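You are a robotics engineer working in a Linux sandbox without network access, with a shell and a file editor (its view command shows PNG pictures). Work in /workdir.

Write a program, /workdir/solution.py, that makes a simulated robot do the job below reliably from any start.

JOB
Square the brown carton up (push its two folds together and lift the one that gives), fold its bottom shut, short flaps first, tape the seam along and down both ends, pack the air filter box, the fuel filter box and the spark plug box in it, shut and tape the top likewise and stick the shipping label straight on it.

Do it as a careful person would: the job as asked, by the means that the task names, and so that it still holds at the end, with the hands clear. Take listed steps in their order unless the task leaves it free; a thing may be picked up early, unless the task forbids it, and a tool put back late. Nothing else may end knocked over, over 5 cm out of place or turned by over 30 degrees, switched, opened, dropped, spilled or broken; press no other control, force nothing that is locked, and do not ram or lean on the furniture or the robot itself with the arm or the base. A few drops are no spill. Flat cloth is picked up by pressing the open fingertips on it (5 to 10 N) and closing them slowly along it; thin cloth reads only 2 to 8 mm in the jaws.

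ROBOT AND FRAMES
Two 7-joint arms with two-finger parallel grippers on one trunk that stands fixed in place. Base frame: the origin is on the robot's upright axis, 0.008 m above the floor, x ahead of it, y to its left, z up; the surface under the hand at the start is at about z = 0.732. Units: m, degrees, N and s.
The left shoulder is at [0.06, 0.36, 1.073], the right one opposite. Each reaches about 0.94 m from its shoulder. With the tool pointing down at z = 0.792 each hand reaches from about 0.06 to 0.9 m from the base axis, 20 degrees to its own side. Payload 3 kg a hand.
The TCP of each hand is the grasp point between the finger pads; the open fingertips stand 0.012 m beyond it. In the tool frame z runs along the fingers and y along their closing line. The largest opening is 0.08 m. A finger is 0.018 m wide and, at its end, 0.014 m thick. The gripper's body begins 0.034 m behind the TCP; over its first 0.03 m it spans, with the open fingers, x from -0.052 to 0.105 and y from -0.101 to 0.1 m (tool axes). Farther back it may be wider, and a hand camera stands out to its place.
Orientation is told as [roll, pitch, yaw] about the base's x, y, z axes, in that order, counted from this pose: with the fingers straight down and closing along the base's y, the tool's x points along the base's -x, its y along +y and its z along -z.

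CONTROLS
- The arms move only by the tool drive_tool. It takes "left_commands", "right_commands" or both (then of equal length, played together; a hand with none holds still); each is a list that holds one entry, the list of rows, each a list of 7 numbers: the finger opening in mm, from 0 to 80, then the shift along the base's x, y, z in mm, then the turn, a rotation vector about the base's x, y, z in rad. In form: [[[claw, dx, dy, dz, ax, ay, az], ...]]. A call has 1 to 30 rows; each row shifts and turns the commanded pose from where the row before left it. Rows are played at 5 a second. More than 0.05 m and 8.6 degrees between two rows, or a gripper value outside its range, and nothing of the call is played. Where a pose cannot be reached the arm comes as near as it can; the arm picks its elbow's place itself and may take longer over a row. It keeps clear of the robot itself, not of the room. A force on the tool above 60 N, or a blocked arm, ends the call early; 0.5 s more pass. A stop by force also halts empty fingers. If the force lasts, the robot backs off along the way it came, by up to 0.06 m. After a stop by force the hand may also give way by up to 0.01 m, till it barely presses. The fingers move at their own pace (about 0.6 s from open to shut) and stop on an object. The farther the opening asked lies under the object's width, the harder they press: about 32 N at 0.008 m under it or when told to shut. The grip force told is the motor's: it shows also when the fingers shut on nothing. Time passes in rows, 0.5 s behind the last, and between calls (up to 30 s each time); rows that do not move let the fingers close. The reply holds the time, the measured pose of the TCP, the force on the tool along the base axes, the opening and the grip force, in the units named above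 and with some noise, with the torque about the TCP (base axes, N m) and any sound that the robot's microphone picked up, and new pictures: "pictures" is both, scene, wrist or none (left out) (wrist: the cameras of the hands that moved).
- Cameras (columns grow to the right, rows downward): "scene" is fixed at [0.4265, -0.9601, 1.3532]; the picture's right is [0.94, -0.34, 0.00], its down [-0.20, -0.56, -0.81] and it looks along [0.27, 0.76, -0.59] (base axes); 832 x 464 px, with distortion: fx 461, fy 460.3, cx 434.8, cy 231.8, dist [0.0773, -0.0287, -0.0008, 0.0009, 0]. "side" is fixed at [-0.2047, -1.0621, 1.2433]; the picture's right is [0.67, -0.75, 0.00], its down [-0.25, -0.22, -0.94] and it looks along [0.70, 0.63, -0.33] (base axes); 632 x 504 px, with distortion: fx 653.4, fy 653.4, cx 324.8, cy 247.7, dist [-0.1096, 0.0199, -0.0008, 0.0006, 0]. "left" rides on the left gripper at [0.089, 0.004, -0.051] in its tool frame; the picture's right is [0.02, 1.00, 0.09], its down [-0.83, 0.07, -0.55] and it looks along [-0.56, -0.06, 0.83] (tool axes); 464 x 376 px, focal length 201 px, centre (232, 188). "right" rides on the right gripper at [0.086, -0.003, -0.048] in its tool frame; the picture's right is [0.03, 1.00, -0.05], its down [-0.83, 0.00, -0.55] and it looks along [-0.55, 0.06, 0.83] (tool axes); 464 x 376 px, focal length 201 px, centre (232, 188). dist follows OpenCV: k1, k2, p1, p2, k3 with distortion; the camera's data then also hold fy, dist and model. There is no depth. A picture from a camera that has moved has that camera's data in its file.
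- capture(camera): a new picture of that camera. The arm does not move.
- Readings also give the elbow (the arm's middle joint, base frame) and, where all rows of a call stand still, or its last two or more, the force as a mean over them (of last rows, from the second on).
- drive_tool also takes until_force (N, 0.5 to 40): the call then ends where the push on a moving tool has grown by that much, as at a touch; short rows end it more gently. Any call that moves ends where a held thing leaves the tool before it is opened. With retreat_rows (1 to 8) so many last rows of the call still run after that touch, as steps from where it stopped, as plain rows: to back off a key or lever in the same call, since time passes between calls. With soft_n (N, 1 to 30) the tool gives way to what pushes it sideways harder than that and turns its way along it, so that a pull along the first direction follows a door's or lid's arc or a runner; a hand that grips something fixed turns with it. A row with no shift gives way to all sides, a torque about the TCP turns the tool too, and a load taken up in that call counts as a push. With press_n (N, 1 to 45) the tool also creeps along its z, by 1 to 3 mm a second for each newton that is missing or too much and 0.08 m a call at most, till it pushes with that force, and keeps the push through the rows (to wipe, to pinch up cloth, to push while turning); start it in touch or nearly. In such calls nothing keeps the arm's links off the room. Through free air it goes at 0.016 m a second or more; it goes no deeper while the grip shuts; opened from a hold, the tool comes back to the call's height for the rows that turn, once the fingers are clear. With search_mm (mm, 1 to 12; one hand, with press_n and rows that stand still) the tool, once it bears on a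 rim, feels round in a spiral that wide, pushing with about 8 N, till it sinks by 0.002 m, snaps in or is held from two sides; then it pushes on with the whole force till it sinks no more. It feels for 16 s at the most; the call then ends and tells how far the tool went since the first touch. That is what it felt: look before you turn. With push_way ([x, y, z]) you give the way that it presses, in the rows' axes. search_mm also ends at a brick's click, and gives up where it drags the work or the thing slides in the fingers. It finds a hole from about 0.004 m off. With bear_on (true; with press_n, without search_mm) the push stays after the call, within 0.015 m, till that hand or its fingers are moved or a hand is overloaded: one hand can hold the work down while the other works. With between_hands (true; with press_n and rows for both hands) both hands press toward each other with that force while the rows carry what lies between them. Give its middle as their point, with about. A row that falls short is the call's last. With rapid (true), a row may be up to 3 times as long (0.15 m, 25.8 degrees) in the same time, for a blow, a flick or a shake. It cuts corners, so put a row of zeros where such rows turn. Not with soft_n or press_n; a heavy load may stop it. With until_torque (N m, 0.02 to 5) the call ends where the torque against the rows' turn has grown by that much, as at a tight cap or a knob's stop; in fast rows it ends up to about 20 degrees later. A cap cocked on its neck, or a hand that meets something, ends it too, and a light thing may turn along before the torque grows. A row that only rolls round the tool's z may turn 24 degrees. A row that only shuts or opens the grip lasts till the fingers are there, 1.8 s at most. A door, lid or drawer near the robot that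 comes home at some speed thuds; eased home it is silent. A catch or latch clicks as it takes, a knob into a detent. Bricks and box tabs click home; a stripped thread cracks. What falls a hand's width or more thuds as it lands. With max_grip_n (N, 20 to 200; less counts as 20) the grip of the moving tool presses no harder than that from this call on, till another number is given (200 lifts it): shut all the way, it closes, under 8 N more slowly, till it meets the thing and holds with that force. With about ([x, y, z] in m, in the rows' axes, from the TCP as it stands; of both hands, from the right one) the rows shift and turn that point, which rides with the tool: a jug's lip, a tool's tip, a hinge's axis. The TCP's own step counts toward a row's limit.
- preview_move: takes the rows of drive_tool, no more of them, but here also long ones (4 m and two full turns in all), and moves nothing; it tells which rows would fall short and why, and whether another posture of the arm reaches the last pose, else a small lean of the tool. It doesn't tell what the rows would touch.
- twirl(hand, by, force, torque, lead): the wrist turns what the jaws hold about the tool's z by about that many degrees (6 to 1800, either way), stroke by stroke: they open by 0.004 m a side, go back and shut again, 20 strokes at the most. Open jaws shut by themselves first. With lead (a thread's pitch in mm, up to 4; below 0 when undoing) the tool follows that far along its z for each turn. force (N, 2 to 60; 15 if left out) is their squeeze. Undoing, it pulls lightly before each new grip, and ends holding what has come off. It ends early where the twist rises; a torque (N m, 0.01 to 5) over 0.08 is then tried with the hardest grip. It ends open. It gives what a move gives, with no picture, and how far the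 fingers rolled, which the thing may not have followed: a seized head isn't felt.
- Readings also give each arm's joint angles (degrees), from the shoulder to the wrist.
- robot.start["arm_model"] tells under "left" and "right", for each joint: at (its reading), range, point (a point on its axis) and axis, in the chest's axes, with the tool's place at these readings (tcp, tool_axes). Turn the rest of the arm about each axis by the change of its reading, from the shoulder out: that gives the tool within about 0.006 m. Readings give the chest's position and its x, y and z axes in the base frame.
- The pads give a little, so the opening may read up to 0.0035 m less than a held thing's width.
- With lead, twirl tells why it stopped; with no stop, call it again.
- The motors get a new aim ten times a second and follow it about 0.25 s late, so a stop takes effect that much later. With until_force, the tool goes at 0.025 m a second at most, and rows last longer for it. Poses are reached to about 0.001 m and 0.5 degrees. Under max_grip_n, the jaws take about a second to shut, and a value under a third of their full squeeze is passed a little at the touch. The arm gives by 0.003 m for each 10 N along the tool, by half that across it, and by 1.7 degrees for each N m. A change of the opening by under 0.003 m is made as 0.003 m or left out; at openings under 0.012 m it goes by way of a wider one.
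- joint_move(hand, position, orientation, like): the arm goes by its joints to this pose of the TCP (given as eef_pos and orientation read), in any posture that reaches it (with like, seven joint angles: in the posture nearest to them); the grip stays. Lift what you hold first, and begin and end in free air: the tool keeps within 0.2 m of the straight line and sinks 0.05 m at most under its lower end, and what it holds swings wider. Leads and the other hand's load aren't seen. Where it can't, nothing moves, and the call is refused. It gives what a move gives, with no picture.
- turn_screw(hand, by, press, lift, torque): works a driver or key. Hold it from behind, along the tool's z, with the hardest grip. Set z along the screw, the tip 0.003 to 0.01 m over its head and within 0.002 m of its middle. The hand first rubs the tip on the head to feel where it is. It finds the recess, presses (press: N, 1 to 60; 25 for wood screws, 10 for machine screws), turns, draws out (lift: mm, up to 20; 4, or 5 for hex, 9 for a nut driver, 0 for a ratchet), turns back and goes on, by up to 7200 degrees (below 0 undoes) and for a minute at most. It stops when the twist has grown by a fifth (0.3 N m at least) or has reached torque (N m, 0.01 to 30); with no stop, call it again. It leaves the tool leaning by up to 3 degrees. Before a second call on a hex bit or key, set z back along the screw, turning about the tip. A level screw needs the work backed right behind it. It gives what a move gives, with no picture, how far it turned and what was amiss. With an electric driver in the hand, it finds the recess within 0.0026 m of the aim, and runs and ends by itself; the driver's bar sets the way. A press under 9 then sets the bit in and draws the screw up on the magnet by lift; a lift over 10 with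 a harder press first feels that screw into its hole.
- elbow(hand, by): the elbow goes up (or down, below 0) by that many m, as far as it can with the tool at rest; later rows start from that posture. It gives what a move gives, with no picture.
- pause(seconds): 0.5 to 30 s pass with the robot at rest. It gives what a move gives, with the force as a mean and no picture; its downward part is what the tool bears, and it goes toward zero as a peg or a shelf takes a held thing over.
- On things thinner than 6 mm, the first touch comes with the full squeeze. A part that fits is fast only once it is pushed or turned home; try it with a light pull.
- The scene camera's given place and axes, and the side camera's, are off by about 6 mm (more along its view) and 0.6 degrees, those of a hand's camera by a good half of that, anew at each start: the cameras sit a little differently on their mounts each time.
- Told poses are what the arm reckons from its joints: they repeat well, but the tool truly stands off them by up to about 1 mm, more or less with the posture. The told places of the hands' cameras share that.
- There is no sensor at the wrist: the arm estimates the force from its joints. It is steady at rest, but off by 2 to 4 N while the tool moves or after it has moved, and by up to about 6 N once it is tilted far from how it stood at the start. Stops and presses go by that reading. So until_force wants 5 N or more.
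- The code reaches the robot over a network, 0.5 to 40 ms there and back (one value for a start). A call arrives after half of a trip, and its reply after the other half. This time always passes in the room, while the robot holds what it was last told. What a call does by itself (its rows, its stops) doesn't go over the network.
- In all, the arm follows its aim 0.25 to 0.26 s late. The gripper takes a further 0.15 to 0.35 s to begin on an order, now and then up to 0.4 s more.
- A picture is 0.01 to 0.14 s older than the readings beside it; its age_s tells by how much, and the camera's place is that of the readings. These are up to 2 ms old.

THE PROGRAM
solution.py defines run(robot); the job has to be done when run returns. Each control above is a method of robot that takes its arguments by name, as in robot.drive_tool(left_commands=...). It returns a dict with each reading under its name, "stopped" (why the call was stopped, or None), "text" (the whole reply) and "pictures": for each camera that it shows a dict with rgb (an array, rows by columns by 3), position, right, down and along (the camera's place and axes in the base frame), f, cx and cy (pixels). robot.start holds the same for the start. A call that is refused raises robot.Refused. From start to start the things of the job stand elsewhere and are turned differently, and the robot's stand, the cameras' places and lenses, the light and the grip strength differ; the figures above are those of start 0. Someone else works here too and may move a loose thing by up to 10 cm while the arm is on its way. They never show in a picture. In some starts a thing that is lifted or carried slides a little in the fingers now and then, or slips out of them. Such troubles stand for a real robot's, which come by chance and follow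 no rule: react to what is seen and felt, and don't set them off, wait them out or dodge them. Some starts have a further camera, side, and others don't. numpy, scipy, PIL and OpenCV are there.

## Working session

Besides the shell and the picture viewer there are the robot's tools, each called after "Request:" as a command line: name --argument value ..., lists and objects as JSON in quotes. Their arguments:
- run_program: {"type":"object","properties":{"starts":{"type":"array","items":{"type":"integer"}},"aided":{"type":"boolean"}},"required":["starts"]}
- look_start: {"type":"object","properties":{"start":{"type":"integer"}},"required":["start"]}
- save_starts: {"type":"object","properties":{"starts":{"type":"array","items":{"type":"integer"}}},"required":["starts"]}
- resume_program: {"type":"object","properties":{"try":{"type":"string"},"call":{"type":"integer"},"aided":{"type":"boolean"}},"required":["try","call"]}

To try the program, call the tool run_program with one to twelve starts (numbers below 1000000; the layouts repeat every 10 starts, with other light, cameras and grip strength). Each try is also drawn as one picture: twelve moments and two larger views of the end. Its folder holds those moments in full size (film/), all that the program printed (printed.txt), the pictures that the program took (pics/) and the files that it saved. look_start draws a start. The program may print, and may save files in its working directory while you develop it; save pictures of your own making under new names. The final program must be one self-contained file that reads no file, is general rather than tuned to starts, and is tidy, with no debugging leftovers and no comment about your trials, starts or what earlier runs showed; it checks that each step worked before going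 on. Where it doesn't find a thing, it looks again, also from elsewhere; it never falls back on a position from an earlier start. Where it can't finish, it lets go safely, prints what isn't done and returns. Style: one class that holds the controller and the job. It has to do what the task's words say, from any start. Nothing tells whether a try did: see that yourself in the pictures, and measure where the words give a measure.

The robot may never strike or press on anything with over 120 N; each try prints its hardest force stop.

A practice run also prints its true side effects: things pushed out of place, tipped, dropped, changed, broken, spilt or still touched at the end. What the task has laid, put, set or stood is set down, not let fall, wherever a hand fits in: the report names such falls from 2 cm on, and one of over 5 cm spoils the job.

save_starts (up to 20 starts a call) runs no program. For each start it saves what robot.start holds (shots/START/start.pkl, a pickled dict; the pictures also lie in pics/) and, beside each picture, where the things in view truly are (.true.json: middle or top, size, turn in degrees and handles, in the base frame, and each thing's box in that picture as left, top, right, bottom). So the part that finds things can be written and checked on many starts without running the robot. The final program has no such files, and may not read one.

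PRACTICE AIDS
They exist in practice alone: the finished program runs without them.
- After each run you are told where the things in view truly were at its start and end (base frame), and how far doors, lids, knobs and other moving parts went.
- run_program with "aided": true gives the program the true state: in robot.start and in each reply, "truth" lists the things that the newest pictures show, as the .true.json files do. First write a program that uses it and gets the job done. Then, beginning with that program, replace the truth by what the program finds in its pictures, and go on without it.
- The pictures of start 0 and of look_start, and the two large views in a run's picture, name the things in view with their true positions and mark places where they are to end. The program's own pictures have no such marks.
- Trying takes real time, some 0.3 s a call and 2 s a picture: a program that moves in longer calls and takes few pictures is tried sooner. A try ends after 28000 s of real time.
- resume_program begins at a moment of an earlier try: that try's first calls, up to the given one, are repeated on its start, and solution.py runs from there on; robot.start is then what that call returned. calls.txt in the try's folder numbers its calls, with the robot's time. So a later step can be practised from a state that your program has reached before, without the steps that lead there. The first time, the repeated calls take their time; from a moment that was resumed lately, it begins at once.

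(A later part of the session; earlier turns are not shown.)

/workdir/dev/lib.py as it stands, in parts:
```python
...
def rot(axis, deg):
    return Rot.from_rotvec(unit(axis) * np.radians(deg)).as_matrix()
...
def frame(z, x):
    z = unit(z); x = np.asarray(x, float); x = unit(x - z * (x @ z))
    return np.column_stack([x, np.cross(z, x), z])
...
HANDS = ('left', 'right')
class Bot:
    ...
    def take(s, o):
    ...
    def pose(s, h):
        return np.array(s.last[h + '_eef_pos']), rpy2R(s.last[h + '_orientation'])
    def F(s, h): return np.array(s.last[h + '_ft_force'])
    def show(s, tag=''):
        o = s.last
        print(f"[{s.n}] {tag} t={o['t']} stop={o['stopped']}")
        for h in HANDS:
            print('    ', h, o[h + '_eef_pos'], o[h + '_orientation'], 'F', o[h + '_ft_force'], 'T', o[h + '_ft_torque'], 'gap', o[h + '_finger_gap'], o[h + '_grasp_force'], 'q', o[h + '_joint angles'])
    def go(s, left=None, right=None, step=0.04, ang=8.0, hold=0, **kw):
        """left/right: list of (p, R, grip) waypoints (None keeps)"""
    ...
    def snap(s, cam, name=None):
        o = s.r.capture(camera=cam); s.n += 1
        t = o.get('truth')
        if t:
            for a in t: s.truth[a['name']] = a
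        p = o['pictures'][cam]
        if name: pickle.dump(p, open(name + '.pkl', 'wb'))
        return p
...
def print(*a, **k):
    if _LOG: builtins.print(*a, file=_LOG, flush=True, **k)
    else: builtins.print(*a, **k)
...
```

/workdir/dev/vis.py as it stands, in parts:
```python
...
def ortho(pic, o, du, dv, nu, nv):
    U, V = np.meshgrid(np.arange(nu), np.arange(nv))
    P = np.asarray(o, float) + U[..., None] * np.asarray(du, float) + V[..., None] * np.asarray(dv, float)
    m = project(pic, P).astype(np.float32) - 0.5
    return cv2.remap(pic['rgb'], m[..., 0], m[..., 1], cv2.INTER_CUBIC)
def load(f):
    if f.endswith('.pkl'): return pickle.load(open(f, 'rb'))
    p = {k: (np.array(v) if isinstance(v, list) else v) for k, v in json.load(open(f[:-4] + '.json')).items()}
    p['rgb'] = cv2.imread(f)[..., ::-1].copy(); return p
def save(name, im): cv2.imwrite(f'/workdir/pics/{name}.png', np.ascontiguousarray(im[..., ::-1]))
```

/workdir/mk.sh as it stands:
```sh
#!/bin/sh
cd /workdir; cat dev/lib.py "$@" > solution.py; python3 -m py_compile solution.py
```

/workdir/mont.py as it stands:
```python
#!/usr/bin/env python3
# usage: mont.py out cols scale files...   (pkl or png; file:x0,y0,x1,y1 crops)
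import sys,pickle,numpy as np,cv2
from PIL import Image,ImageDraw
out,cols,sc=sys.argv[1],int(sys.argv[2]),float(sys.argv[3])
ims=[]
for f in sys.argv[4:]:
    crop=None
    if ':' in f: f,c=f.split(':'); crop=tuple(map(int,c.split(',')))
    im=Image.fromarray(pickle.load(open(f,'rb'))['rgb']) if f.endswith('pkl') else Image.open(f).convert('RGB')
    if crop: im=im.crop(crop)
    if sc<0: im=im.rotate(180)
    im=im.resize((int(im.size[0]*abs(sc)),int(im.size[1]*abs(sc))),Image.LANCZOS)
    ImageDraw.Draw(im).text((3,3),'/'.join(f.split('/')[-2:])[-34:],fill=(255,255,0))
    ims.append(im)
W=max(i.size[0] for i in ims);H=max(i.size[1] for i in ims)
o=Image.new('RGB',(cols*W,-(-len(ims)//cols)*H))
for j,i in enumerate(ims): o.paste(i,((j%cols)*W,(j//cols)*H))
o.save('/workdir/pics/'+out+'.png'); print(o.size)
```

View /workdir/pics/b.png

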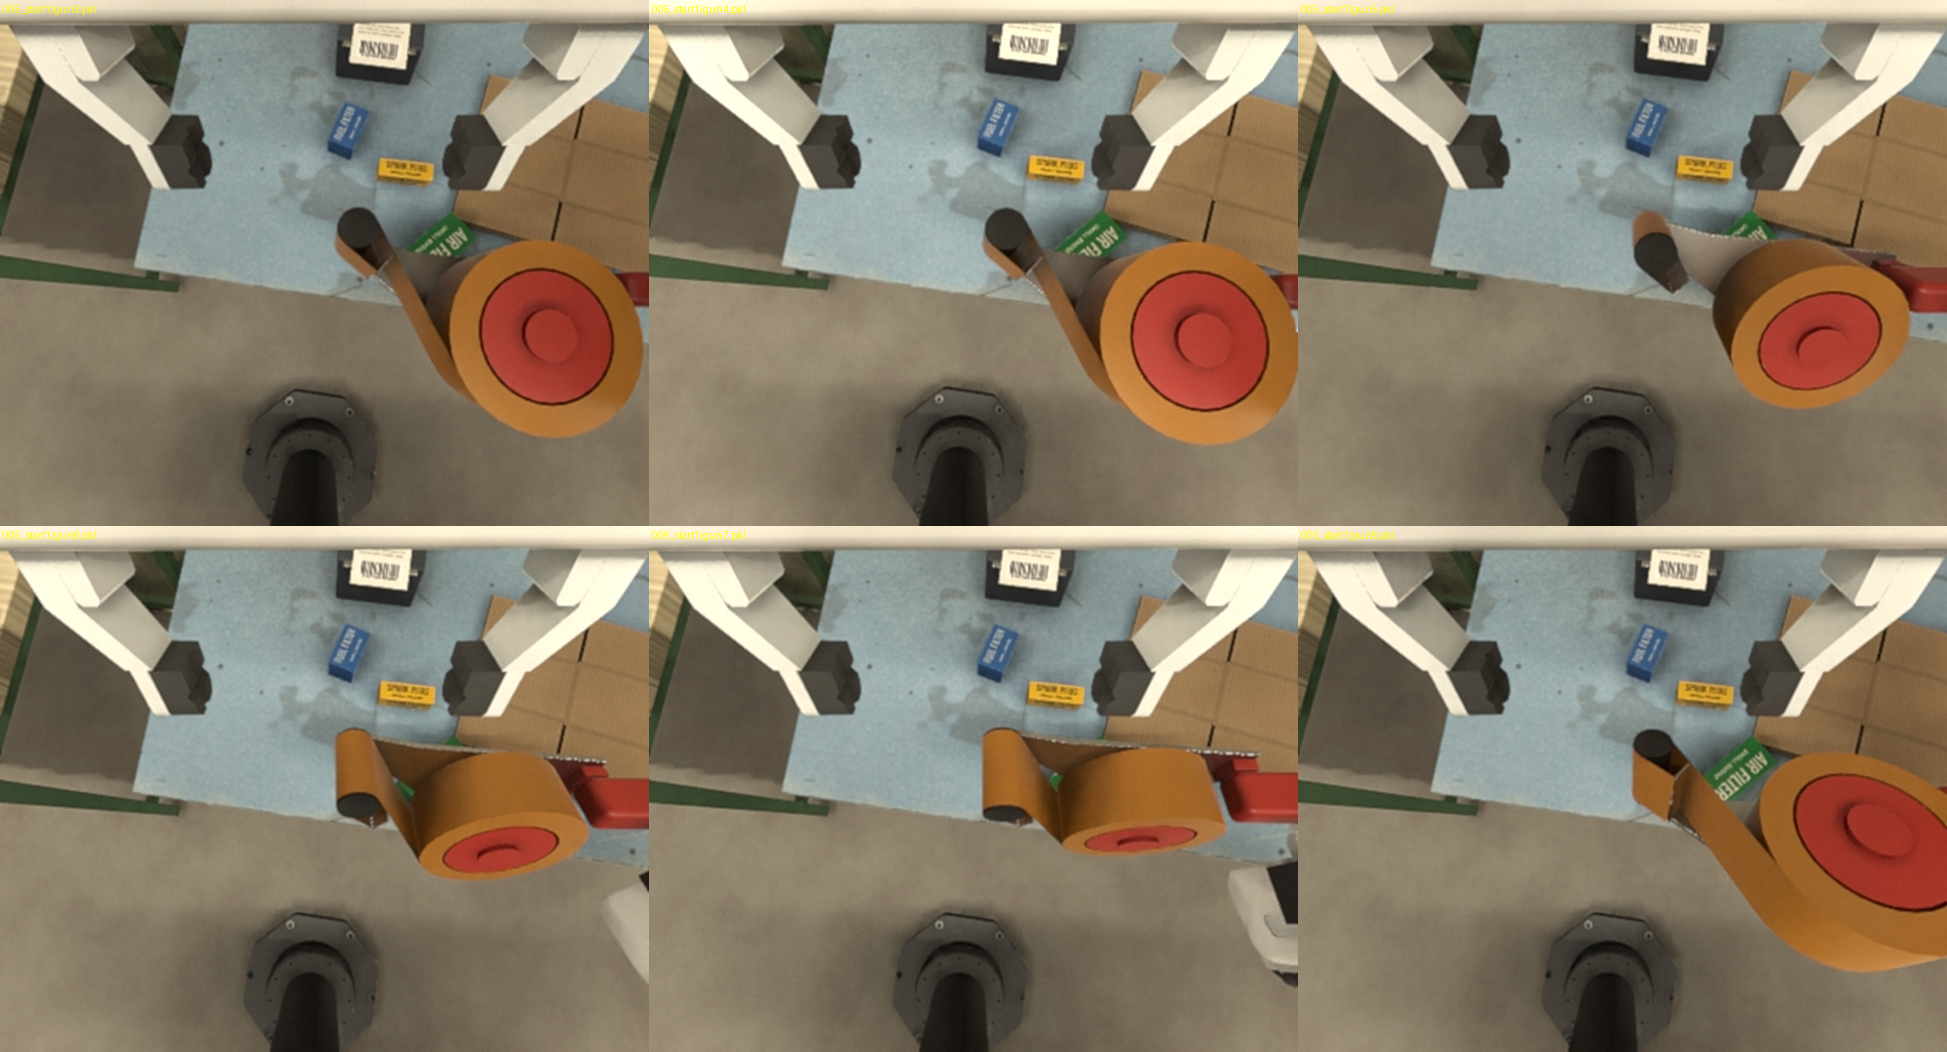

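```bash
cd /workdir; python3 - <<'E'
import sys; sys.path.insert(0,'dev')
from vis import *
p=load('runs/005_start1/gun4.pkl')
# gun frame: origin handle point, a=+Y, n=-X
o=np.array([0.55,-0.299,0.999+0.025]); k=0.0002
a=np.array([0,1,0.]); n=np.array([-1,0,0.])
im=ortho(p,o+a*0.04+n*0.11,a*k,-n*k,1150,900).copy()
for u in np.arange(0.05,0.27,0.01):
    for v in np.arange(-0.06,0.11,0.01):
        cv2.circle(im,(int(round((u-0.04)/k)),int(round((0.11-v)/k))),1,(0,255,255),-1)
    cv2.putText(im,'%d'%round(u*1000),(int((u-0.04)/k)-12,895),0,0.4,(255,255,0))
for v in np.arange(-0.06,0.11,0.01): cv2.putText(im,'%d'%round(v*1000),(0,int((0.11-v)/k)+4),0,0.4,(255,255,0))
q=load('runs/005_start1/gun8.pkl')['rgb'][130:240,140:250]
q2=load('runs/005_start1/gun5.pkl')['rgb'][130:240,140:250]
q=cv2.resize(np.vstack([q,q2]),(450,900),interpolation=cv2.INTER_LANCZOS4)
save('a',np.hstack([im,q]))
p=load('runs/004_start1/gun1.pkl'); th=np.radians(14); a=np.array([np.cos(th),np.sin(th),0]); n=np.array([-a[1],a[0],0]); o=np.array([0.588,-0.763,0.773+0.025]); k=0.0003
im=ortho(p,o-a*0.08+n*0.11,a*k,-n*k,1200,600).copy()
for u in np.arange(-0.07,0.27,0.01):
    for v in np.arange(-0.06,0.11,0.01):
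        cv2.circle(im,(int(round((u+0.08)/k)),int(round((0.11-v)/k))),1,(0,255,255),-1)
    cv2.putText(im,'%d'%round(u*100),(int((u+0.08)/k)-8,595),0,0.4,(255,255,0))
for v in np.arange(-0.06,0.11,0.01): cv2.putText(im,'%d'%round(v*1000),(0,int((0.11-v)/k)+4),0,0.4,(255,255,0))
save('b',im)
E
```

```text
(no output)
```

View /workdir/pics/a.png

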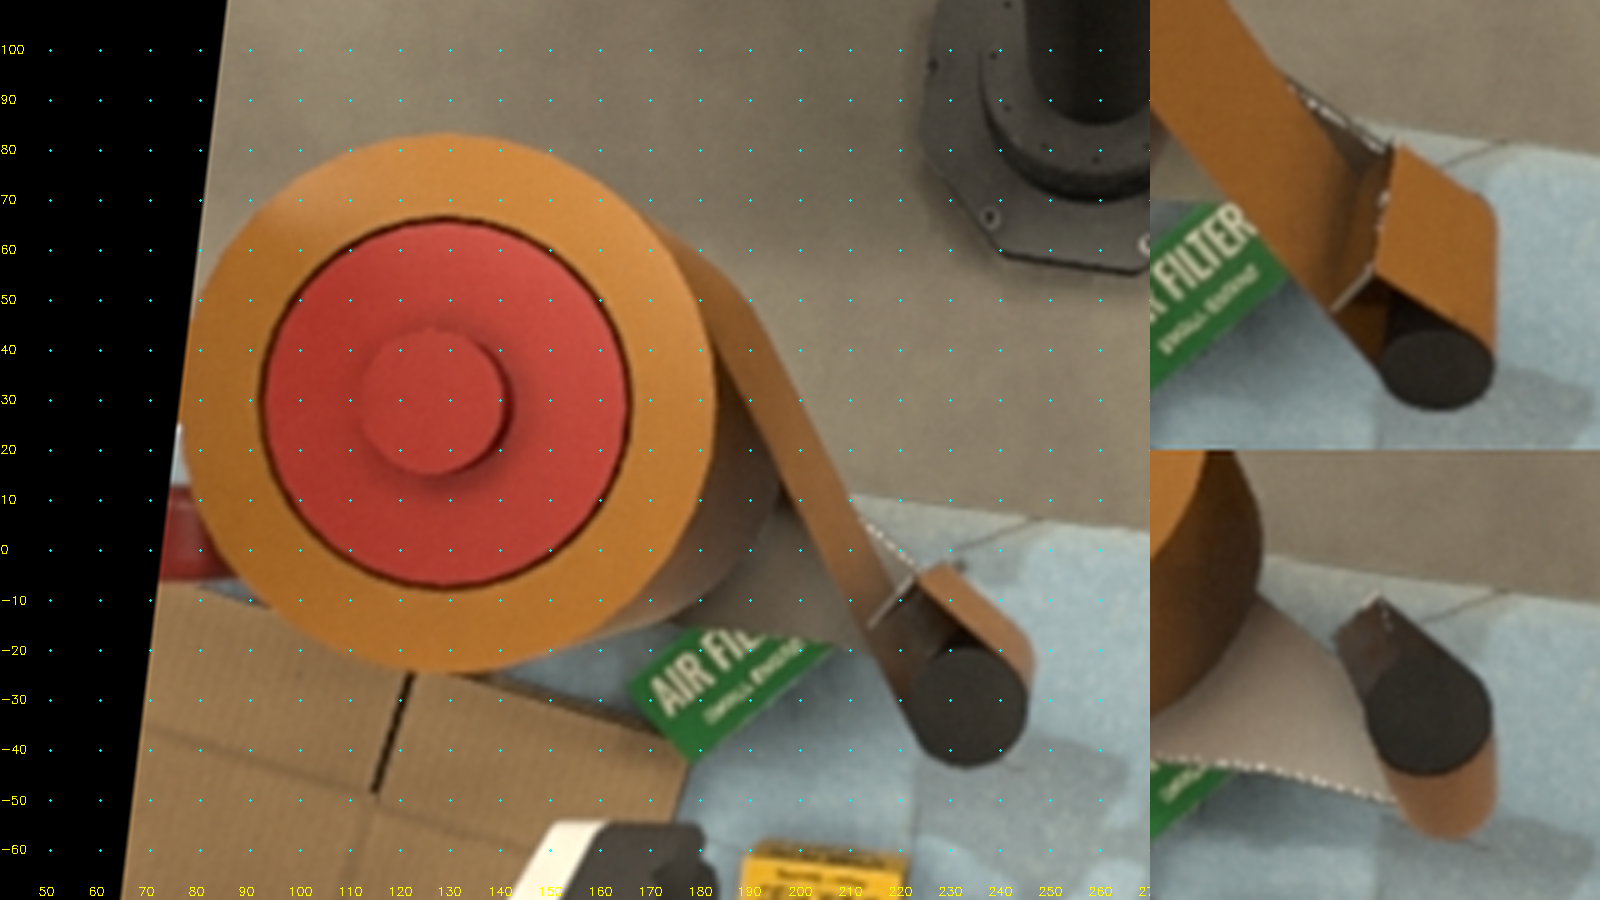

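View /workdir/pics/b.png

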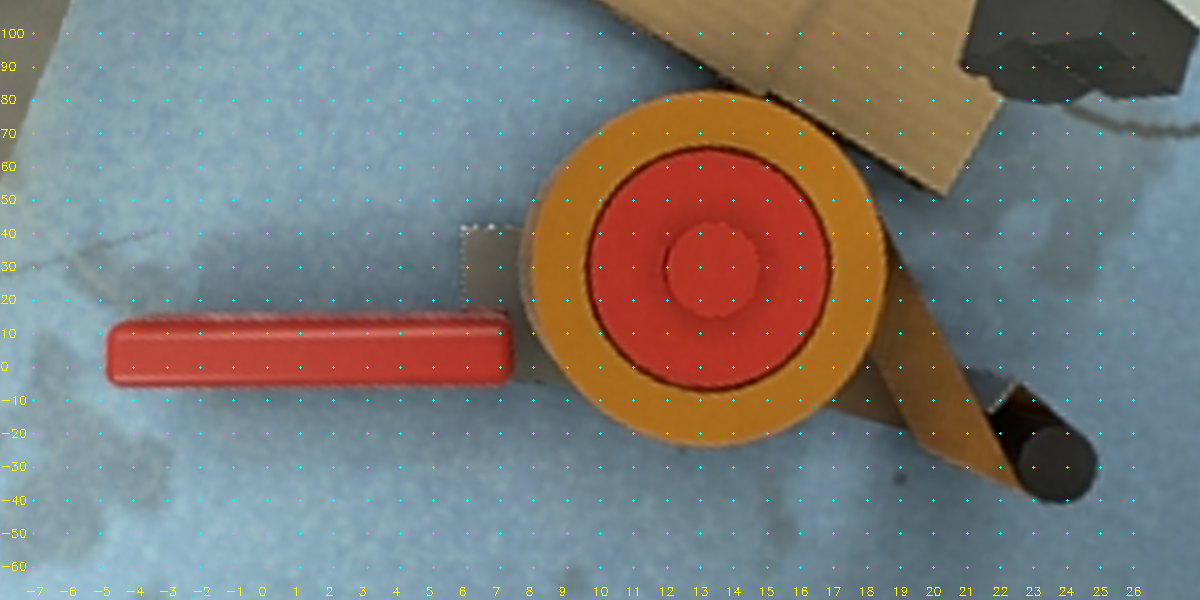

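```bash
cd /workdir
cat >> dev/lib.py <<'E'
def carton_state(b, tag='', cam='scene', name=None):
    for k in [k for k in b.truth if k.startswith('brown')]: b.truth['old ' + k] = b.truth.pop(k)
    for c in cam.split(','): b.snap(c, name and name + c)
    t = b.truth; c = t.get('brown carton')
    print('  CARTON', tag, c and (c['centre'], c['yaw'], c['tilt']), {''.join(w[0] for w in k.split()[2:]): v['now'] for k, v in sorted(t.items()) if k.startswith('brown') and 'now' in v})
    for k in [k for k in b.truth if k.startswith('old ')]: b.truth.setdefault(k[4:], b.truth.pop(k))
E
cat > dev/e4.py <<'E'
def run(robot):
    b = Bot(robot)
    c = b.truth['brown carton']; zt = c['foot_top_z'][0]; yaw = c['yaw']
    O = np.array(c['centre']); O[2] = zt; u = rot(Z, yaw) @ X; w = np.cross(Z, u)
    RL = frame(-Z, -u); RR = frame(-Z, u)
    L = O - u * 0.12 + Z * 0.0135; R = O + u * 0.27 + Z * 0.0135
    b.go(left=(L - u * 0.01 + Z * 0.1, RL, 50), right=(R + u * 0.01 + Z * 0.1, RR, 50))
    b.go(left=(L - u * 0.01, RL), right=(R + u * 0.01, RR), step=0.02, hold=2); b.show()
    b.go(left=(L, RL), right=(R, RR), hold=2); b.show(); carton_state(b, 'touch')
    for d in (0.002, 0.004):
        b.go(right=(R - u * d, RR), hold=2); b.show(); carton_state(b, d)
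    def arc(th): return R - u * 0.004 + 0.15 * (u * (np.cos(np.radians(th)) - 1) + Z * np.sin(np.radians(th)))
    for th in (5, 15, 25, 38):
        b.go(right=[(arc(th - 4), RR), (arc(th), RR)], step=0.01, hold=2); b.show(); carton_state(b, th)
    b.go(right=(arc(38) + u * 0.04, RR), step=0.01, hold=2); b.show(); carton_state(b, 'rel')
    b.take(robot.pause(seconds=10)); carton_state(b, 'rel')
E
./mk.sh dev/e4.py
```

```text
(no output)
```

Request:
run_program --starts '[4]' --aided true

```text
start 4: the program ran to its end; ended at 29 s after 20 calls; force stops 0; side effects: none; picture: runs/006_start4/film.png
truly, at the start (base frame, m): brown carton middle [0.715, -0.127, 0.746], turned -93.0 degrees; air filter box middle [0.621, 0.074, 0.764], turned 13.0 degrees; brown carton inside top [0.671, -0.124, 0.823], turned -93.0 degrees; fuel filter box middle [0.771, 0.091, 0.764], turned -116.0 degrees; spark plug box middle [0.752, 0.312, 0.758], turned -92.0 degrees; shipping label middle [0.873, 0.174, 0.82], turned -87.0 degrees; brown carton back bottom flap middle [0.619, -0.272, 0.755], turned to 0.0 degrees (shut 90.0, open 0.0); brown carton front bottom flap middle [0.627, -0.122, 0.746], turned to 0.0 degrees (shut 90.0, open 0.0); brown carton left bottom flap middle [0.633, -0.087, 0.753], turned to 0.0 degrees (shut 90.0, open 0.0); brown carton right bottom flap middle [0.621, -0.307, 0.749], turned to -0.0 degrees (shut 90.0, open 0.0); brown carton back wall middle [0.707, -0.276, 0.755], turned to 178.0 degrees (shut 90.0, open 0.0); brown carton left wall middle [0.717, -0.092, 0.753], turned to 2.0 degrees (shut 90.0, open 0.0); brown carton right wall middle [0.705, -0.312, 0.749], turned to 2.0 degrees (shut 90.0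, open 0.0); brown carton back top flap middle [0.796, -0.281, 0.755], turned to 0.0 degrees (shut 90.0, open 0.0); label feeder middle [0.899, 0.175, 0.782], turned -87.0 degrees; brown carton front top flap middle [0.804, -0.132, 0.746], turned to 0.0 degrees (shut 90.0, open 0.0)
truly, at the end (base frame, m): brown carton middle [0.715, -0.128, 0.746], turned -93.0 degrees; air filter box middle [0.621, 0.074, 0.764], turned 13.0 degrees; brown carton inside top [0.671, -0.125, 0.823], turned -93.0 degrees; fuel filter box middle [0.771, 0.091, 0.764], turned -116.0 degrees; spark plug box middle [0.752, 0.312, 0.758], turned -92.0 degrees; shipping label middle [0.873, 0.174, 0.82], turned -87.0 degrees; brown carton left wall middle [0.717, -0.093, 0.753], turned to 2.0 degrees (shut 90.0, open 0.0); brown carton left bottom flap middle [0.633, -0.088, 0.753], turned to 0.2 degrees (shut 90.0, open 0.0); brown carton left top flap middle [0.802, -0.098, 0.753], turned to 0.2 degrees (shut 90.0, open 0.0); brown carton right wall middle [0.705, -0.313, 0.749], turned to 2.0 degrees (shut 90.0, open 0.0); brown carton front bottom flap middle [0.627, -0.123, 0.746], turned to -0.0 degrees (shut 90.0, open 0.0); brown carton front top flap middle [0.804, -0.133, 0.746], turned to -0.0 degrees (shut 90.0, open 0.0); brown carton back wall middle [0.707, -0.278, 0.756], turned to 178.0 degrees (shut 90.0, open 0.0); brown carton right top flap middle [0.79, -0.318, 0.749], turned to -0.0 degrees (shut 90.0, open 0.0); brown carton right bottom flap middle [0.62, -0.308, 0.749], turned to -0.0 degrees (shut 90.0, open 0.0); brown carton back top flap middle [0.796, -0.283, 0.755], turned to 0.4 degrees (shut 90.0, open 0.0)
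truly, parts that move: brown carton back bottom flap turns from 90 (shut) to 0 (open) degrees: 0 at the start, 0 to 0.4 on the way, 0.4 at the end; brown carton front bottom flap turns from 90 (shut) to 0 (open) degrees: 0 at the start, 0 to 0 on the way, -0 at the end; brown carton left bottom flap turns from 90 (shut) to 0 (open) degrees: 0 at the start, 0 to 0.2 on the way, 0.2 at the end; brown carton right bottom flap turns from 90 (shut) to 0 (open) degrees: -0 at the start, -0 to -0 on the way, -0 at the end; brown carton back wall turns from 90 (shut) to 0 (open) degrees: 178 at the start, 178 to 178 on the way, 178 at the end; brown carton left wall turns from 90 (shut) to 0 (open) degrees: 2 at the start, 2 to 2 on the way, 2 at the end; brown carton right wall turns from 90 (shut) to 0 (open) degrees: 2 at the start, 2 to 2 on the way, 2 at the end; brown carton back top flap turns from 90 (shut) to 0 (open) degrees: 0 at the start, 0 to 0.4 on the way, 0.4 at the end
```

```bash
cd /workdir; R=runs/006_start4; cat $R/log.txt | sed 's/ T \[.*//' | cut -c1-220; ls $R/pics/*.png | tr '\n' ' '; ./mont.py b 3 1.3 $(ls $R/pics/*scene.png | tail -n +2 | sed 's/$/:200,100,650,460/')
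```

```text
[2]  t=6.4 stop=None
     left [0.7213, 0.0029, 0.7587] [0.0, -0.1, -93.1] F [0.1, -0.2, -0.4]
     right [0.7004, -0.4068, 0.7587] [0.0, 0.0, 86.9] F [-0.3, -0.9, -1.2]
[3]  t=7.5 stop=None
     left [0.7207, -0.007, 0.7586] [0.0, 0.0, -93.1] F [-0.7, 0.7, 0.2]
     right [0.7008, -0.3966, 0.7586] [0.0, 0.0, 86.9] F [-0.3, -0.3, -0.9]
  CARTON touch ([0.715, -0.127, 0.746], -93.0, 0) {'bbf': 0.0, 'btf': 0.0, 'bw': 178.0, 'fbf': 0.0, 'ftf': 0.0, 'lbf': 0.0, 'ltf': 0.0, 'lw': 2.0, 'rbf': -0.0, 'rw': 2.0}
[5]  t=8.7 stop=None
     left [0.7207, -0.007, 0.7586] [0.0, 0.0, -93.1] F [-0.7, 0.7, 0.2]
     right [0.7007, -0.3945, 0.7584] [0.0, 0.0, 86.9] F [0.3, -0.6, -0.4]
  CARTON 0.002 ([0.715, -0.127, 0.746], -93.0, 0) {'bbf': 0.0, 'btf': 0.0, 'bw': 178.0, 'fbf': 0.0, 'ftf': 0.0, 'lbf': 0.0, 'ltf': 0.0, 'lw': 2.0, 'rbf': -0.0, 'rw': 2.0}
[7]  t=9.8 stop=None
     left [0.7207, -0.0066, 0.7585] [-0.1, 0.0, -93.2] F [-0.8, 2.6, 0.4]
     right [0.7005, -0.3927, 0.7586] [0.0, 0.1, 86.9] F [0.2, -2.0, -0.3]
  CARTON 0.004 ([0.716, -0.125, 0.746], -93.0, 0) {'bbf': 0.0, 'btf': 0.0, 'bw': 178.0, 'fbf': 0.0, 'lbf': 0.0, 'ltf': 0.0, 'lw': 2.0, 'rbf': -0.0, 'rtf': -0.0, 'rw': 2.0}
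[9]  t=11.4 stop=None
     left [0.7207, -0.0066, 0.7584] [0.0, 0.0, -93.2] F [-0.9, 3.9, 0.1]
     right [0.7003, -0.3925, 0.7713] [0.0, 0.1, 86.9] F [-0.6, -3.2, -1.2]
  CARTON 5 ([0.716, -0.125, 0.75], -93.0, 2) {'bbf': 0.0, 'btf': 0.0, 'bw': 178.0, 'fbf': -0.0, 'lbf': 0.0, 'ltf': 0.0, 'lw': 2.0, 'rbf': -0.0, 'rtf': -0.0, 'rw': 2.0}
[11]  t=13.1 stop=None
     left [0.721, -0.0056, 0.7584] [0.0, 0.1, -93.2] F [-0.6, 4.7, 0.1]
     right [0.701, -0.389, 0.7975] [0.1, 0.2, 86.8] F [0.4, -5.1, -1.3]
  CARTON 15 ([0.716, -0.124, 0.758], -93.0, 6) {'btf': 0.0, 'bw': 178.0, 'fbf': -0.0, 'ftf': -0.0, 'lbf': 0.0, 'ltf': 0.0, 'lw': 2.0, 'rbf': -0.0, 'rtf': -0.0, 'rw': 2.0}
[13]  t=14.9 stop=None
     left [0.7218, -0.0031, 0.7583] [0.0, 0.2, -93.3] F [-1.1, 7.8, 0.2]
     right [0.7013, -0.3831, 0.8226] [0.1, 0.3, 86.8] F [-0.8, -10.3, 0.4]
  CARTON 25 ([0.717, -0.121, 0.765], -93.0, 10) {'btf': 0.0, 'bw': 178.0, 'fbf': -0.0, 'ftf': -0.0, 'lbf': 0.0, 'ltf': 0.0, 'lw': 2.0, 'rbf': -0.0, 'rtf': -0.0, 'rw': 2.0}
[15]  t=16.9 stop=None
     left [0.7234, 0.0018, 0.7583] [0.0, 0.5, -93.3] F [-1.5, 17.1, 3.3]
     right [0.7029, -0.371, 0.8535] [0.1, 0.5, 86.6] F [-0.9, -21.5, 3.5]
  CARTON 38 ([0.718, -0.114, 0.774], -93.0, 15) {'btf': 0.0, 'bw': 178.0, 'fbf': -0.0, 'ftf': -0.0, 'lbf': 0.0, 'ltf': 0.0, 'lw': 2.0, 'rbf': -0.0, 'rtf': -0.0, 'rw': 2.0}
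[17]  t=18.6 stop=None
     left [0.7207, -0.0072, 0.7586] [0.0, -0.1, -93.1] F [-1.2, 1.5, -0.4]
     right [0.7001, -0.4002, 0.8506] [0.0, 0.0, 86.9] F [-0.5, 0.3, -0.8]
  CARTON rel ([0.715, -0.128, 0.746], -93.0, 0) {'bbf': 0.4, 'btf': 0.4, 'bw': 178.0, 'fbf': -0.0, 'ftf': -0.0, 'lbf': 0.2, 'ltf': 0.2, 'lw': 2.0, 'rbf': -0.0, 'rw': 2.0}
  CARTON rel ([0.715, -0.128, 0.746], -93.0, 0) {'bbf': 0.4, 'btf': 0.4, 'bw': 178.0, 'fbf': -0.0, 'ftf': -0.0, 'lbf': 0.2, 'ltf': 0.2, 'lw': 2.0, 'rbf': -0.0, 'rw': 2.0}
runs/006_start4/pics/000_left.png runs/006_start4/pics/000_right.png runs/006_start4/pics/000_scene.png runs/006_start4/pics/000_side.png runs/006_start4/pics/005_scene.png runs/006_start4/pics/007_scene.png runs/006_start4/pics/009_scene.png runs/006_start4/pics/011_scene.png runs/006_start4/pics/013_scene.png runs/006_start4/pics/015_scene.png runs/006_start4/pics/017_scene.png runs/006_start4/pics/019_scene.png runs/006_start4/pics/022_scene.png (1755, 1404)
```

View /workdir/pics/b.png

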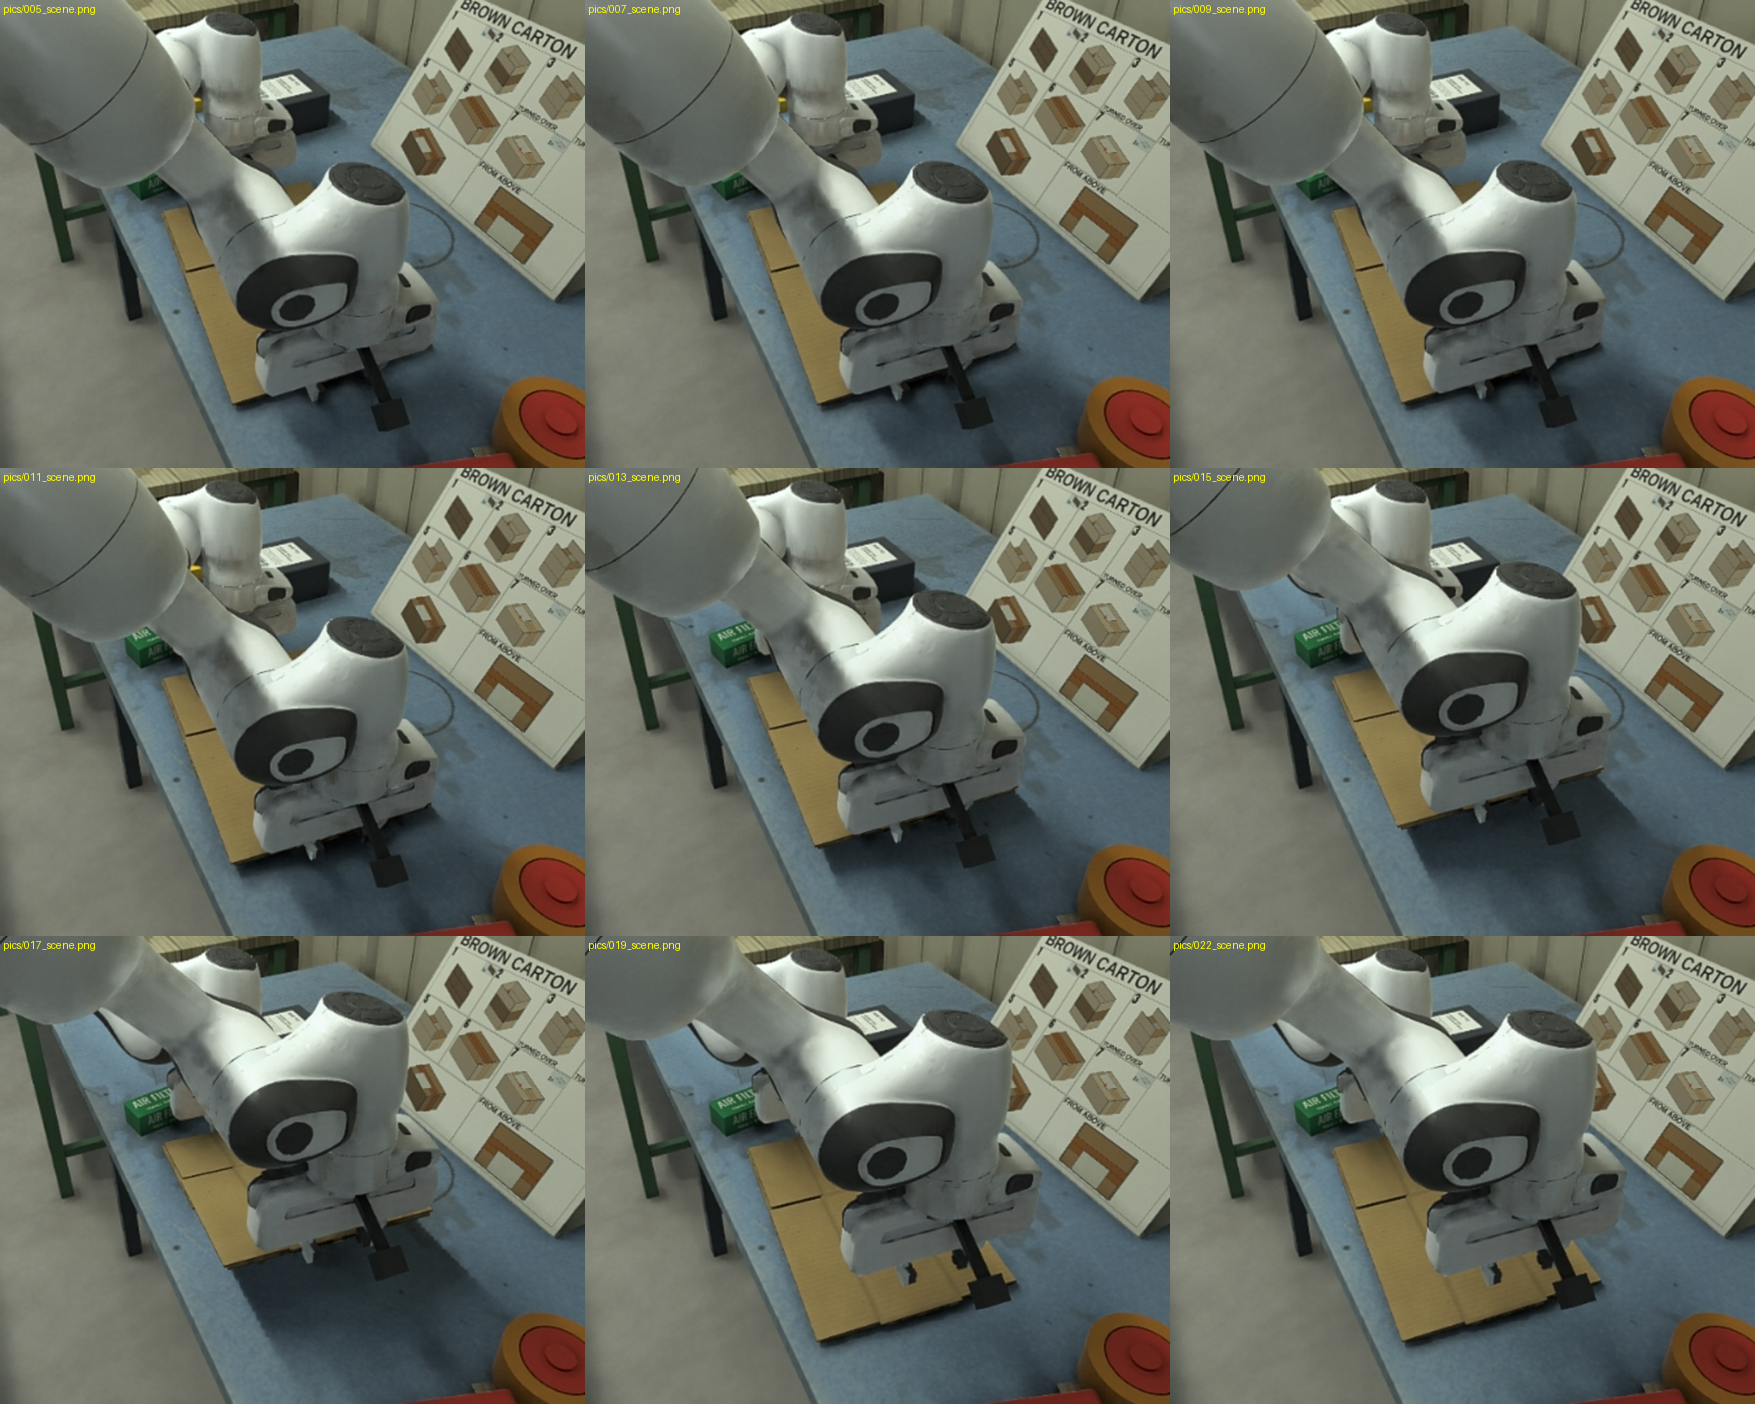

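```bash
cd /workdir; cat >> dev/lib.py <<'E'
def brief(b, tag=''):
    o = b.last
    print(f"[{b.n}] {tag}", *[f"{h[0].upper()} {o[h + '_eef_pos']} F{o[h + '_ft_force']}" for h in HANDS])
E
cat > dev/e4.py <<'E'
def run(robot):
    b = Bot(robot)
    c = b.truth['brown carton']; zt = c['foot_top_z'][0]; yaw = c['yaw']
    O = np.array(c['centre']); O[2] = zt; u = rot(Z, yaw) @ X; w = np.cross(Z, u)
    RL = frame(-Z, -u); RR = frame(-Z, u)
    L = O - u * 0.12 + Z * 0.0135; R = O + u * 0.27 + Z * 0.0135
    b.go(left=(L - u * 0.01 + Z * 0.1, RL, 50), right=(R + u * 0.01 + Z * 0.1, RR, 50))
    b.go(left=(L - u * 0.01, RL), right=(R + u * 0.01, RR), step=0.02, hold=2)
    for d in np.arange(0.002, 0.02, 0.001):
        b.go(left=(L + u * d, RL), right=(R - u * d, RR), hold=2)
        gap = (b.pose('right')[0] - b.pose('left')[0]) @ u
        brief(b, f'{d:.3f} {gap:.4f}')
        if abs(b.F('right') @ u) > 52: break
    carton_state(b, 'pushed')
    def arc(th): return R - u * d + 0.15 * (u * (np.cos(np.radians(th)) - 1) + Z * np.sin(np.radians(th)))
    for th in (3, 6, 10, 15, 25):
        b.go(right=[(arc(th), RR)], step=0.01, hold=2); brief(b); carton_state(b, th)
E
./mk.sh dev/e4.py
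```

```text
(no output)
```

Request:
run_program --starts '[16]' --aided true

```text
start 16: the program ran to its end; ended at 32 s after 31 calls; force stops 0; side effects: spares carton right is still touched; spares carton left is still touched; picture: runs/007_start16/film.png
truly, at the start (base frame, m): brown carton middle [0.703, -0.138, 0.747], turned -86.0 degrees; air filter box middle [0.68, 0.252, 0.765], turned 167.0 degrees; brown carton inside top [0.658, -0.141, 0.824], turned -86.0 degrees; fuel filter box middle [0.796, 0.106, 0.765], turned 158.0 degrees; spark plug box middle [0.667, 0.14, 0.759], turned 64.0 degrees; shipping label middle [0.857, 0.215, 0.821], turned -112.0 degrees; brown carton back bottom flap middle [0.625, -0.294, 0.756], turned to 0.0 degrees (shut 90.0, open 0.0); brown carton right bottom flap middle [0.632, -0.328, 0.75], turned to -0.0 degrees (shut 90.0, open 0.0); brown carton back wall middle [0.714, -0.287, 0.756], turned to 178.0 degrees (shut 90.0, open 0.0); brown carton right wall middle [0.716, -0.322, 0.75], turned to 2.0 degrees (shut 90.0, open 0.0); brown carton front bottom flap middle [0.614, -0.144, 0.747], turned to 0.0 degrees (shut 90.0, open 0.0); brown carton left bottom flap middle [0.616, -0.109, 0.754], turned to 0.0 degrees (shut 90.0, open 0.0); brown carton back top flap middle [0.802, -0.281, 0.756], turned to 0.0 degrees (shut 90.0, open 0.0); brown carton left wall middle [0.7, -0.103, 0.754], turned to 2.0 degrees (shut 90.0, open 0.0); brown carton right top flap middle [0.801, -0.316, 0.75], turned to -0.0 degrees (shut 90.0, open 0.0); label feeder middle [0.881, 0.205, 0.783], turned -112.0 degrees
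truly, at the end (base frame, m): brown carton middle [0.709, -0.137, 0.747], turned -86.0 degrees; air filter box middle [0.68, 0.252, 0.765], turned 167.0 degrees; brown carton inside top [0.664, -0.14, 0.824], turned -86.0 degrees; fuel filter box middle [0.796, 0.106, 0.765], turned 158.0 degrees; spark plug box middle [0.667, 0.14, 0.759], turned 64.0 degrees; shipping label middle [0.857, 0.215, 0.821], turned -112.0 degrees; brown carton left wall middle [0.705, -0.087, 0.794], turned to 35.0 degrees (shut 90.0, open 0.0); brown carton right wall middle [0.72, -0.309, 0.791], turned to 34.9 degrees (shut 90.0, open 0.0); brown carton left bottom flap middle [0.621, -0.093, 0.794], turned to 0.0 degrees (shut 90.0, open 0.0); brown carton left top flap middle [0.79, -0.082, 0.794], turned to 0.0 degrees (shut 90.0, open 0.0); brown carton right bottom flap middle [0.635, -0.314, 0.791], turned to -0.0 degrees (shut 90.0, open 0.0); brown carton right top flap middle [0.804, -0.304, 0.791], turned to -0.0 degrees (shut 90.0, open 0.0); brown carton back wall middle [0.716, -0.259, 0.837], turned to 145.1 degrees (shut 90.0, open 0.0); brown carton back bottom flap middle [0.628, -0.265, 0.837], turned to -0.0 degrees (shut 90.0, open 0.0); brown carton front bottom flap middle [0.62, -0.143, 0.747], turned to 0.0 degrees (shut 90.0, open 0.0); brown carton front top flap middle [0.797, -0.131, 0.747], turned to 0.0 degrees (shut 90.0, open 0.0)
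truly, parts that move: brown carton back bottom flap turns from 90 (shut) to 0 (open) degrees: 0 at the start, 0 to 0 on the way, -0 at the end; brown carton right bottom flap turns from 90 (shut) to 0 (open) degrees: -0 at the start, -0 to -0 on the way, -0 at the end; brown carton back wall turns from 90 (shut) to 0 (open) degrees: 178 at the start, 145.1 to 178 on the way, 145.1 at the end; brown carton right wall turns from 90 (shut) to 0 (open) degrees: 2 at the start, 2 to 34.9 on the way, 34.9 at the end; brown carton front bottom flap turns from 90 (shut) to 0 (open) degrees: 0 at the start, 0 to 0 on the way, 0 at the end; brown carton left bottom flap turns from 90 (shut) to 0 (open) degrees: 0 at the start, 0 to 0 on the way, 0 at the end; brown carton back top flap turns from 90 (shut) to 0 (open) degrees: 0 at the start, 0 to 0 on the way, 0 at the end; brown carton left wall turns from 90 (shut) to 0 (open) degrees: 2 at the start, 2 to 35 on the way, 35 at the end
```

```bash
cd /workdir; R=$(ls -d runs/* | tail -1); cat $R/log.txt | sed 's/ T \[.*//' | cut -c1-220; ./mont.py b 2 1 $(ls $R/pics/*scene.png | tail -n 2)
```

```text
[3] 0.002 0.3873 L [0.6946, -0.0202, 0.7593] F[-0.1, 4.9, 1.8] R [0.7214, -0.4066, 0.7594] F[0.1, -4.1, -1.0]
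[4] 0.003 0.3874 L [0.6947, -0.02, 0.7593] F[-0.2, 6.3, 1.2] R [0.721, -0.4065, 0.7595] F[0.5, -5.3, -1.1]
[5] 0.004 0.3875 L [0.6955, -0.0199, 0.7594] F[-0.6, 8.9, 1.2] R [0.7215, -0.4065, 0.7596] F[0.7, -6.6, -0.9]
[6] 0.005 0.3875 L [0.6957, -0.0202, 0.7594] F[-1.7, 11.6, 2.6] R [0.7207, -0.4069, 0.7599] F[1.9, -9.4, -1.4]
[7] 0.006 0.3875 L [0.696, -0.0202, 0.7594] F[-1.3, 11.5, 1.4] R [0.721, -0.4069, 0.7596] F[2.0, -9.8, -0.9]
[8] 0.007 0.3872 L [0.696, -0.0206, 0.7596] F[-2.6, 14.6, 2.4] R [0.7209, -0.407, 0.7596] F[2.3, -12.2, -1.5]
[9] 0.008 0.3872 L [0.696, -0.0205, 0.7596] F[-1.5, 15.7, 2.4] R [0.7208, -0.4069, 0.7602] F[2.4, -13.6, -1.6]
[10] 0.009 0.3871 L [0.6963, -0.0206, 0.7596] F[-3.4, 18.3, 4.4] R [0.7209, -0.4069, 0.7598] F[2.4, -16.0, -1.4]
[11] 0.010 0.3870 L [0.6969, -0.0208, 0.7595] F[-3.3, 20.1, 3.8] R [0.721, -0.4071, 0.7604] F[2.9, -18.0, -1.2]
[12] 0.011 0.3868 L [0.697, -0.0209, 0.7595] F[-4.2, 22.4, 5.0] R [0.721, -0.407, 0.7604] F[2.7, -19.8, -1.7]
[13] 0.012 0.3869 L [0.6976, -0.0208, 0.7596] F[-3.8, 23.5, 5.6] R [0.7211, -0.407, 0.7606] F[3.0, -22.0, -1.7]
   OFF right 0.0129 0.9
[14] 0.013 0.3869 L [0.6981, -0.0209, 0.7597] F[-5.3, 25.7, 5.7] R [0.7206, -0.4072, 0.7609] F[3.7, -23.5, -1.0]
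[15] 0.014 0.3868 L [0.6995, -0.0162, 0.7596] F[-3.7, 35.8, 5.7] R [0.7212, -0.4024, 0.7599] F[3.5, -38.6, -0.2]
[16] 0.015 0.3867 L [0.6996, -0.016, 0.7596] F[-3.0, 38.0, 5.8] R [0.7212, -0.4021, 0.7599] F[4.5, -39.7, -0.2]
[17] 0.016 0.3866 L [0.7, -0.0159, 0.7596] F[-5.8, 40.7, 7.5] R [0.7213, -0.402, 0.76] F[4.1, -40.3, 0.2]
[18] 0.017 0.3867 L [0.7005, -0.0159, 0.7596] F[-7.2, 43.6, 7.6] R [0.721, -0.4021, 0.7602] F[4.2, -43.2, -0.1]
[19] 0.018 0.3865 L [0.7007, -0.0161, 0.7597] F[-7.2, 44.8, 8.7] R [0.7211, -0.4021, 0.7603] F[4.4, -43.5, -0.5]
[20] 0.019 0.3865 L [0.701, -0.0162, 0.7597] F[-5.0, 46.6, 8.3] R [0.7212, -0.4022, 0.7607] F[5.5, -45.4, 0.4]
  CARTON pushed ([0.707, -0.134, 0.747], -87.0, 0) {'bbf': 0.0, 'bw': 177.7, 'fbf': 0.0, 'ftf': 0.0, 'lbf': 0.0, 'ltf': 0.0, 'lw': 2.3, 'rbf': -0.0, 'rtf': -0.0, 'rw': 2.3}
[22]  L [0.7011, -0.0162, 0.7597] F[-4.1, 45.8, 7.6] R [0.721, -0.4019, 0.7691] F[5.5, -45.5, 1.1]
  CARTON 3 ([0.707, -0.134, 0.747], -87.0, 0) {'bbf': 0.0, 'bw': 174.4, 'fbf': 0.0, 'ftf': 0.0, 'lbf': 0.0, 'ltf': 0.0, 'lw': 5.6, 'rbf': -0.0, 'rtf': -0.0, 'rw': 5.6}
[24]  L [0.7011, -0.0163, 0.7597] F[-3.5, 45.6, 7.2] R [0.7218, -0.4008, 0.779] F[5.2, -44.8, 3.0]
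  CARTON 6 ([0.708, -0.134, 0.747], -87.0, 0) {'bbf': 0.0, 'bw': 170.6, 'fbf': 0.0, 'ftf': 0.0, 'lbf': 0.0, 'ltf': 0.0, 'lw': 9.4, 'rbf': -0.0, 'rtf': -0.0, 'rw': 9.4}
[26]  L [0.7011, -0.0165, 0.7595] F[-5.3, 46.5, 7.8] R [0.7215, -0.3973, 0.7902] F[1.7, -42.5, 7.9]
  CARTON 10 ([0.708, -0.135, 0.747], -87.0, 0) {'bbf': -0.0, 'bw': 163.3, 'fbf': 0.0, 'ftf': 0.0, 'lbf': 0.0, 'ltf': 0.0, 'lw': 16.8, 'rbf': -0.0, 'rtf': -0.0, 'rw': 16.7}
[28]  L [0.7011, -0.0165, 0.7594] F[-4.7, 46.2, 7.5] R [0.7214, -0.3925, 0.8051] F[0.9, -38.5, 11.0]
  CARTON 15 ([0.708, -0.135, 0.747], -87.0, 0) {'bbf': -0.0, 'bw': 157.3, 'fbf': 0.0, 'ftf': 0.0, 'lbf': 0.0, 'ltf': 0.0, 'lw': 22.8, 'rbf': -0.0, 'rtf': -0.0, 'rw': 22.8}
[30]  L [0.7011, -0.0178, 0.7592] F[-2.8, 42.9, 5.3] R [0.7222, -0.3796, 0.8331] F[1.3, -32.8, 16.2]
  CARTON 25 ([0.709, -0.137, 0.747], -86.0, 0) {'bbf': -0.0, 'bw': 145.1, 'fbf': 0.0, 'ftf': 0.0, 'lbf': 0.0, 'ltf': 0.0, 'lw': 35.0, 'rbf': -0.0, 'rtf': -0.0, 'rw': 34.9}
(1664, 464)
```

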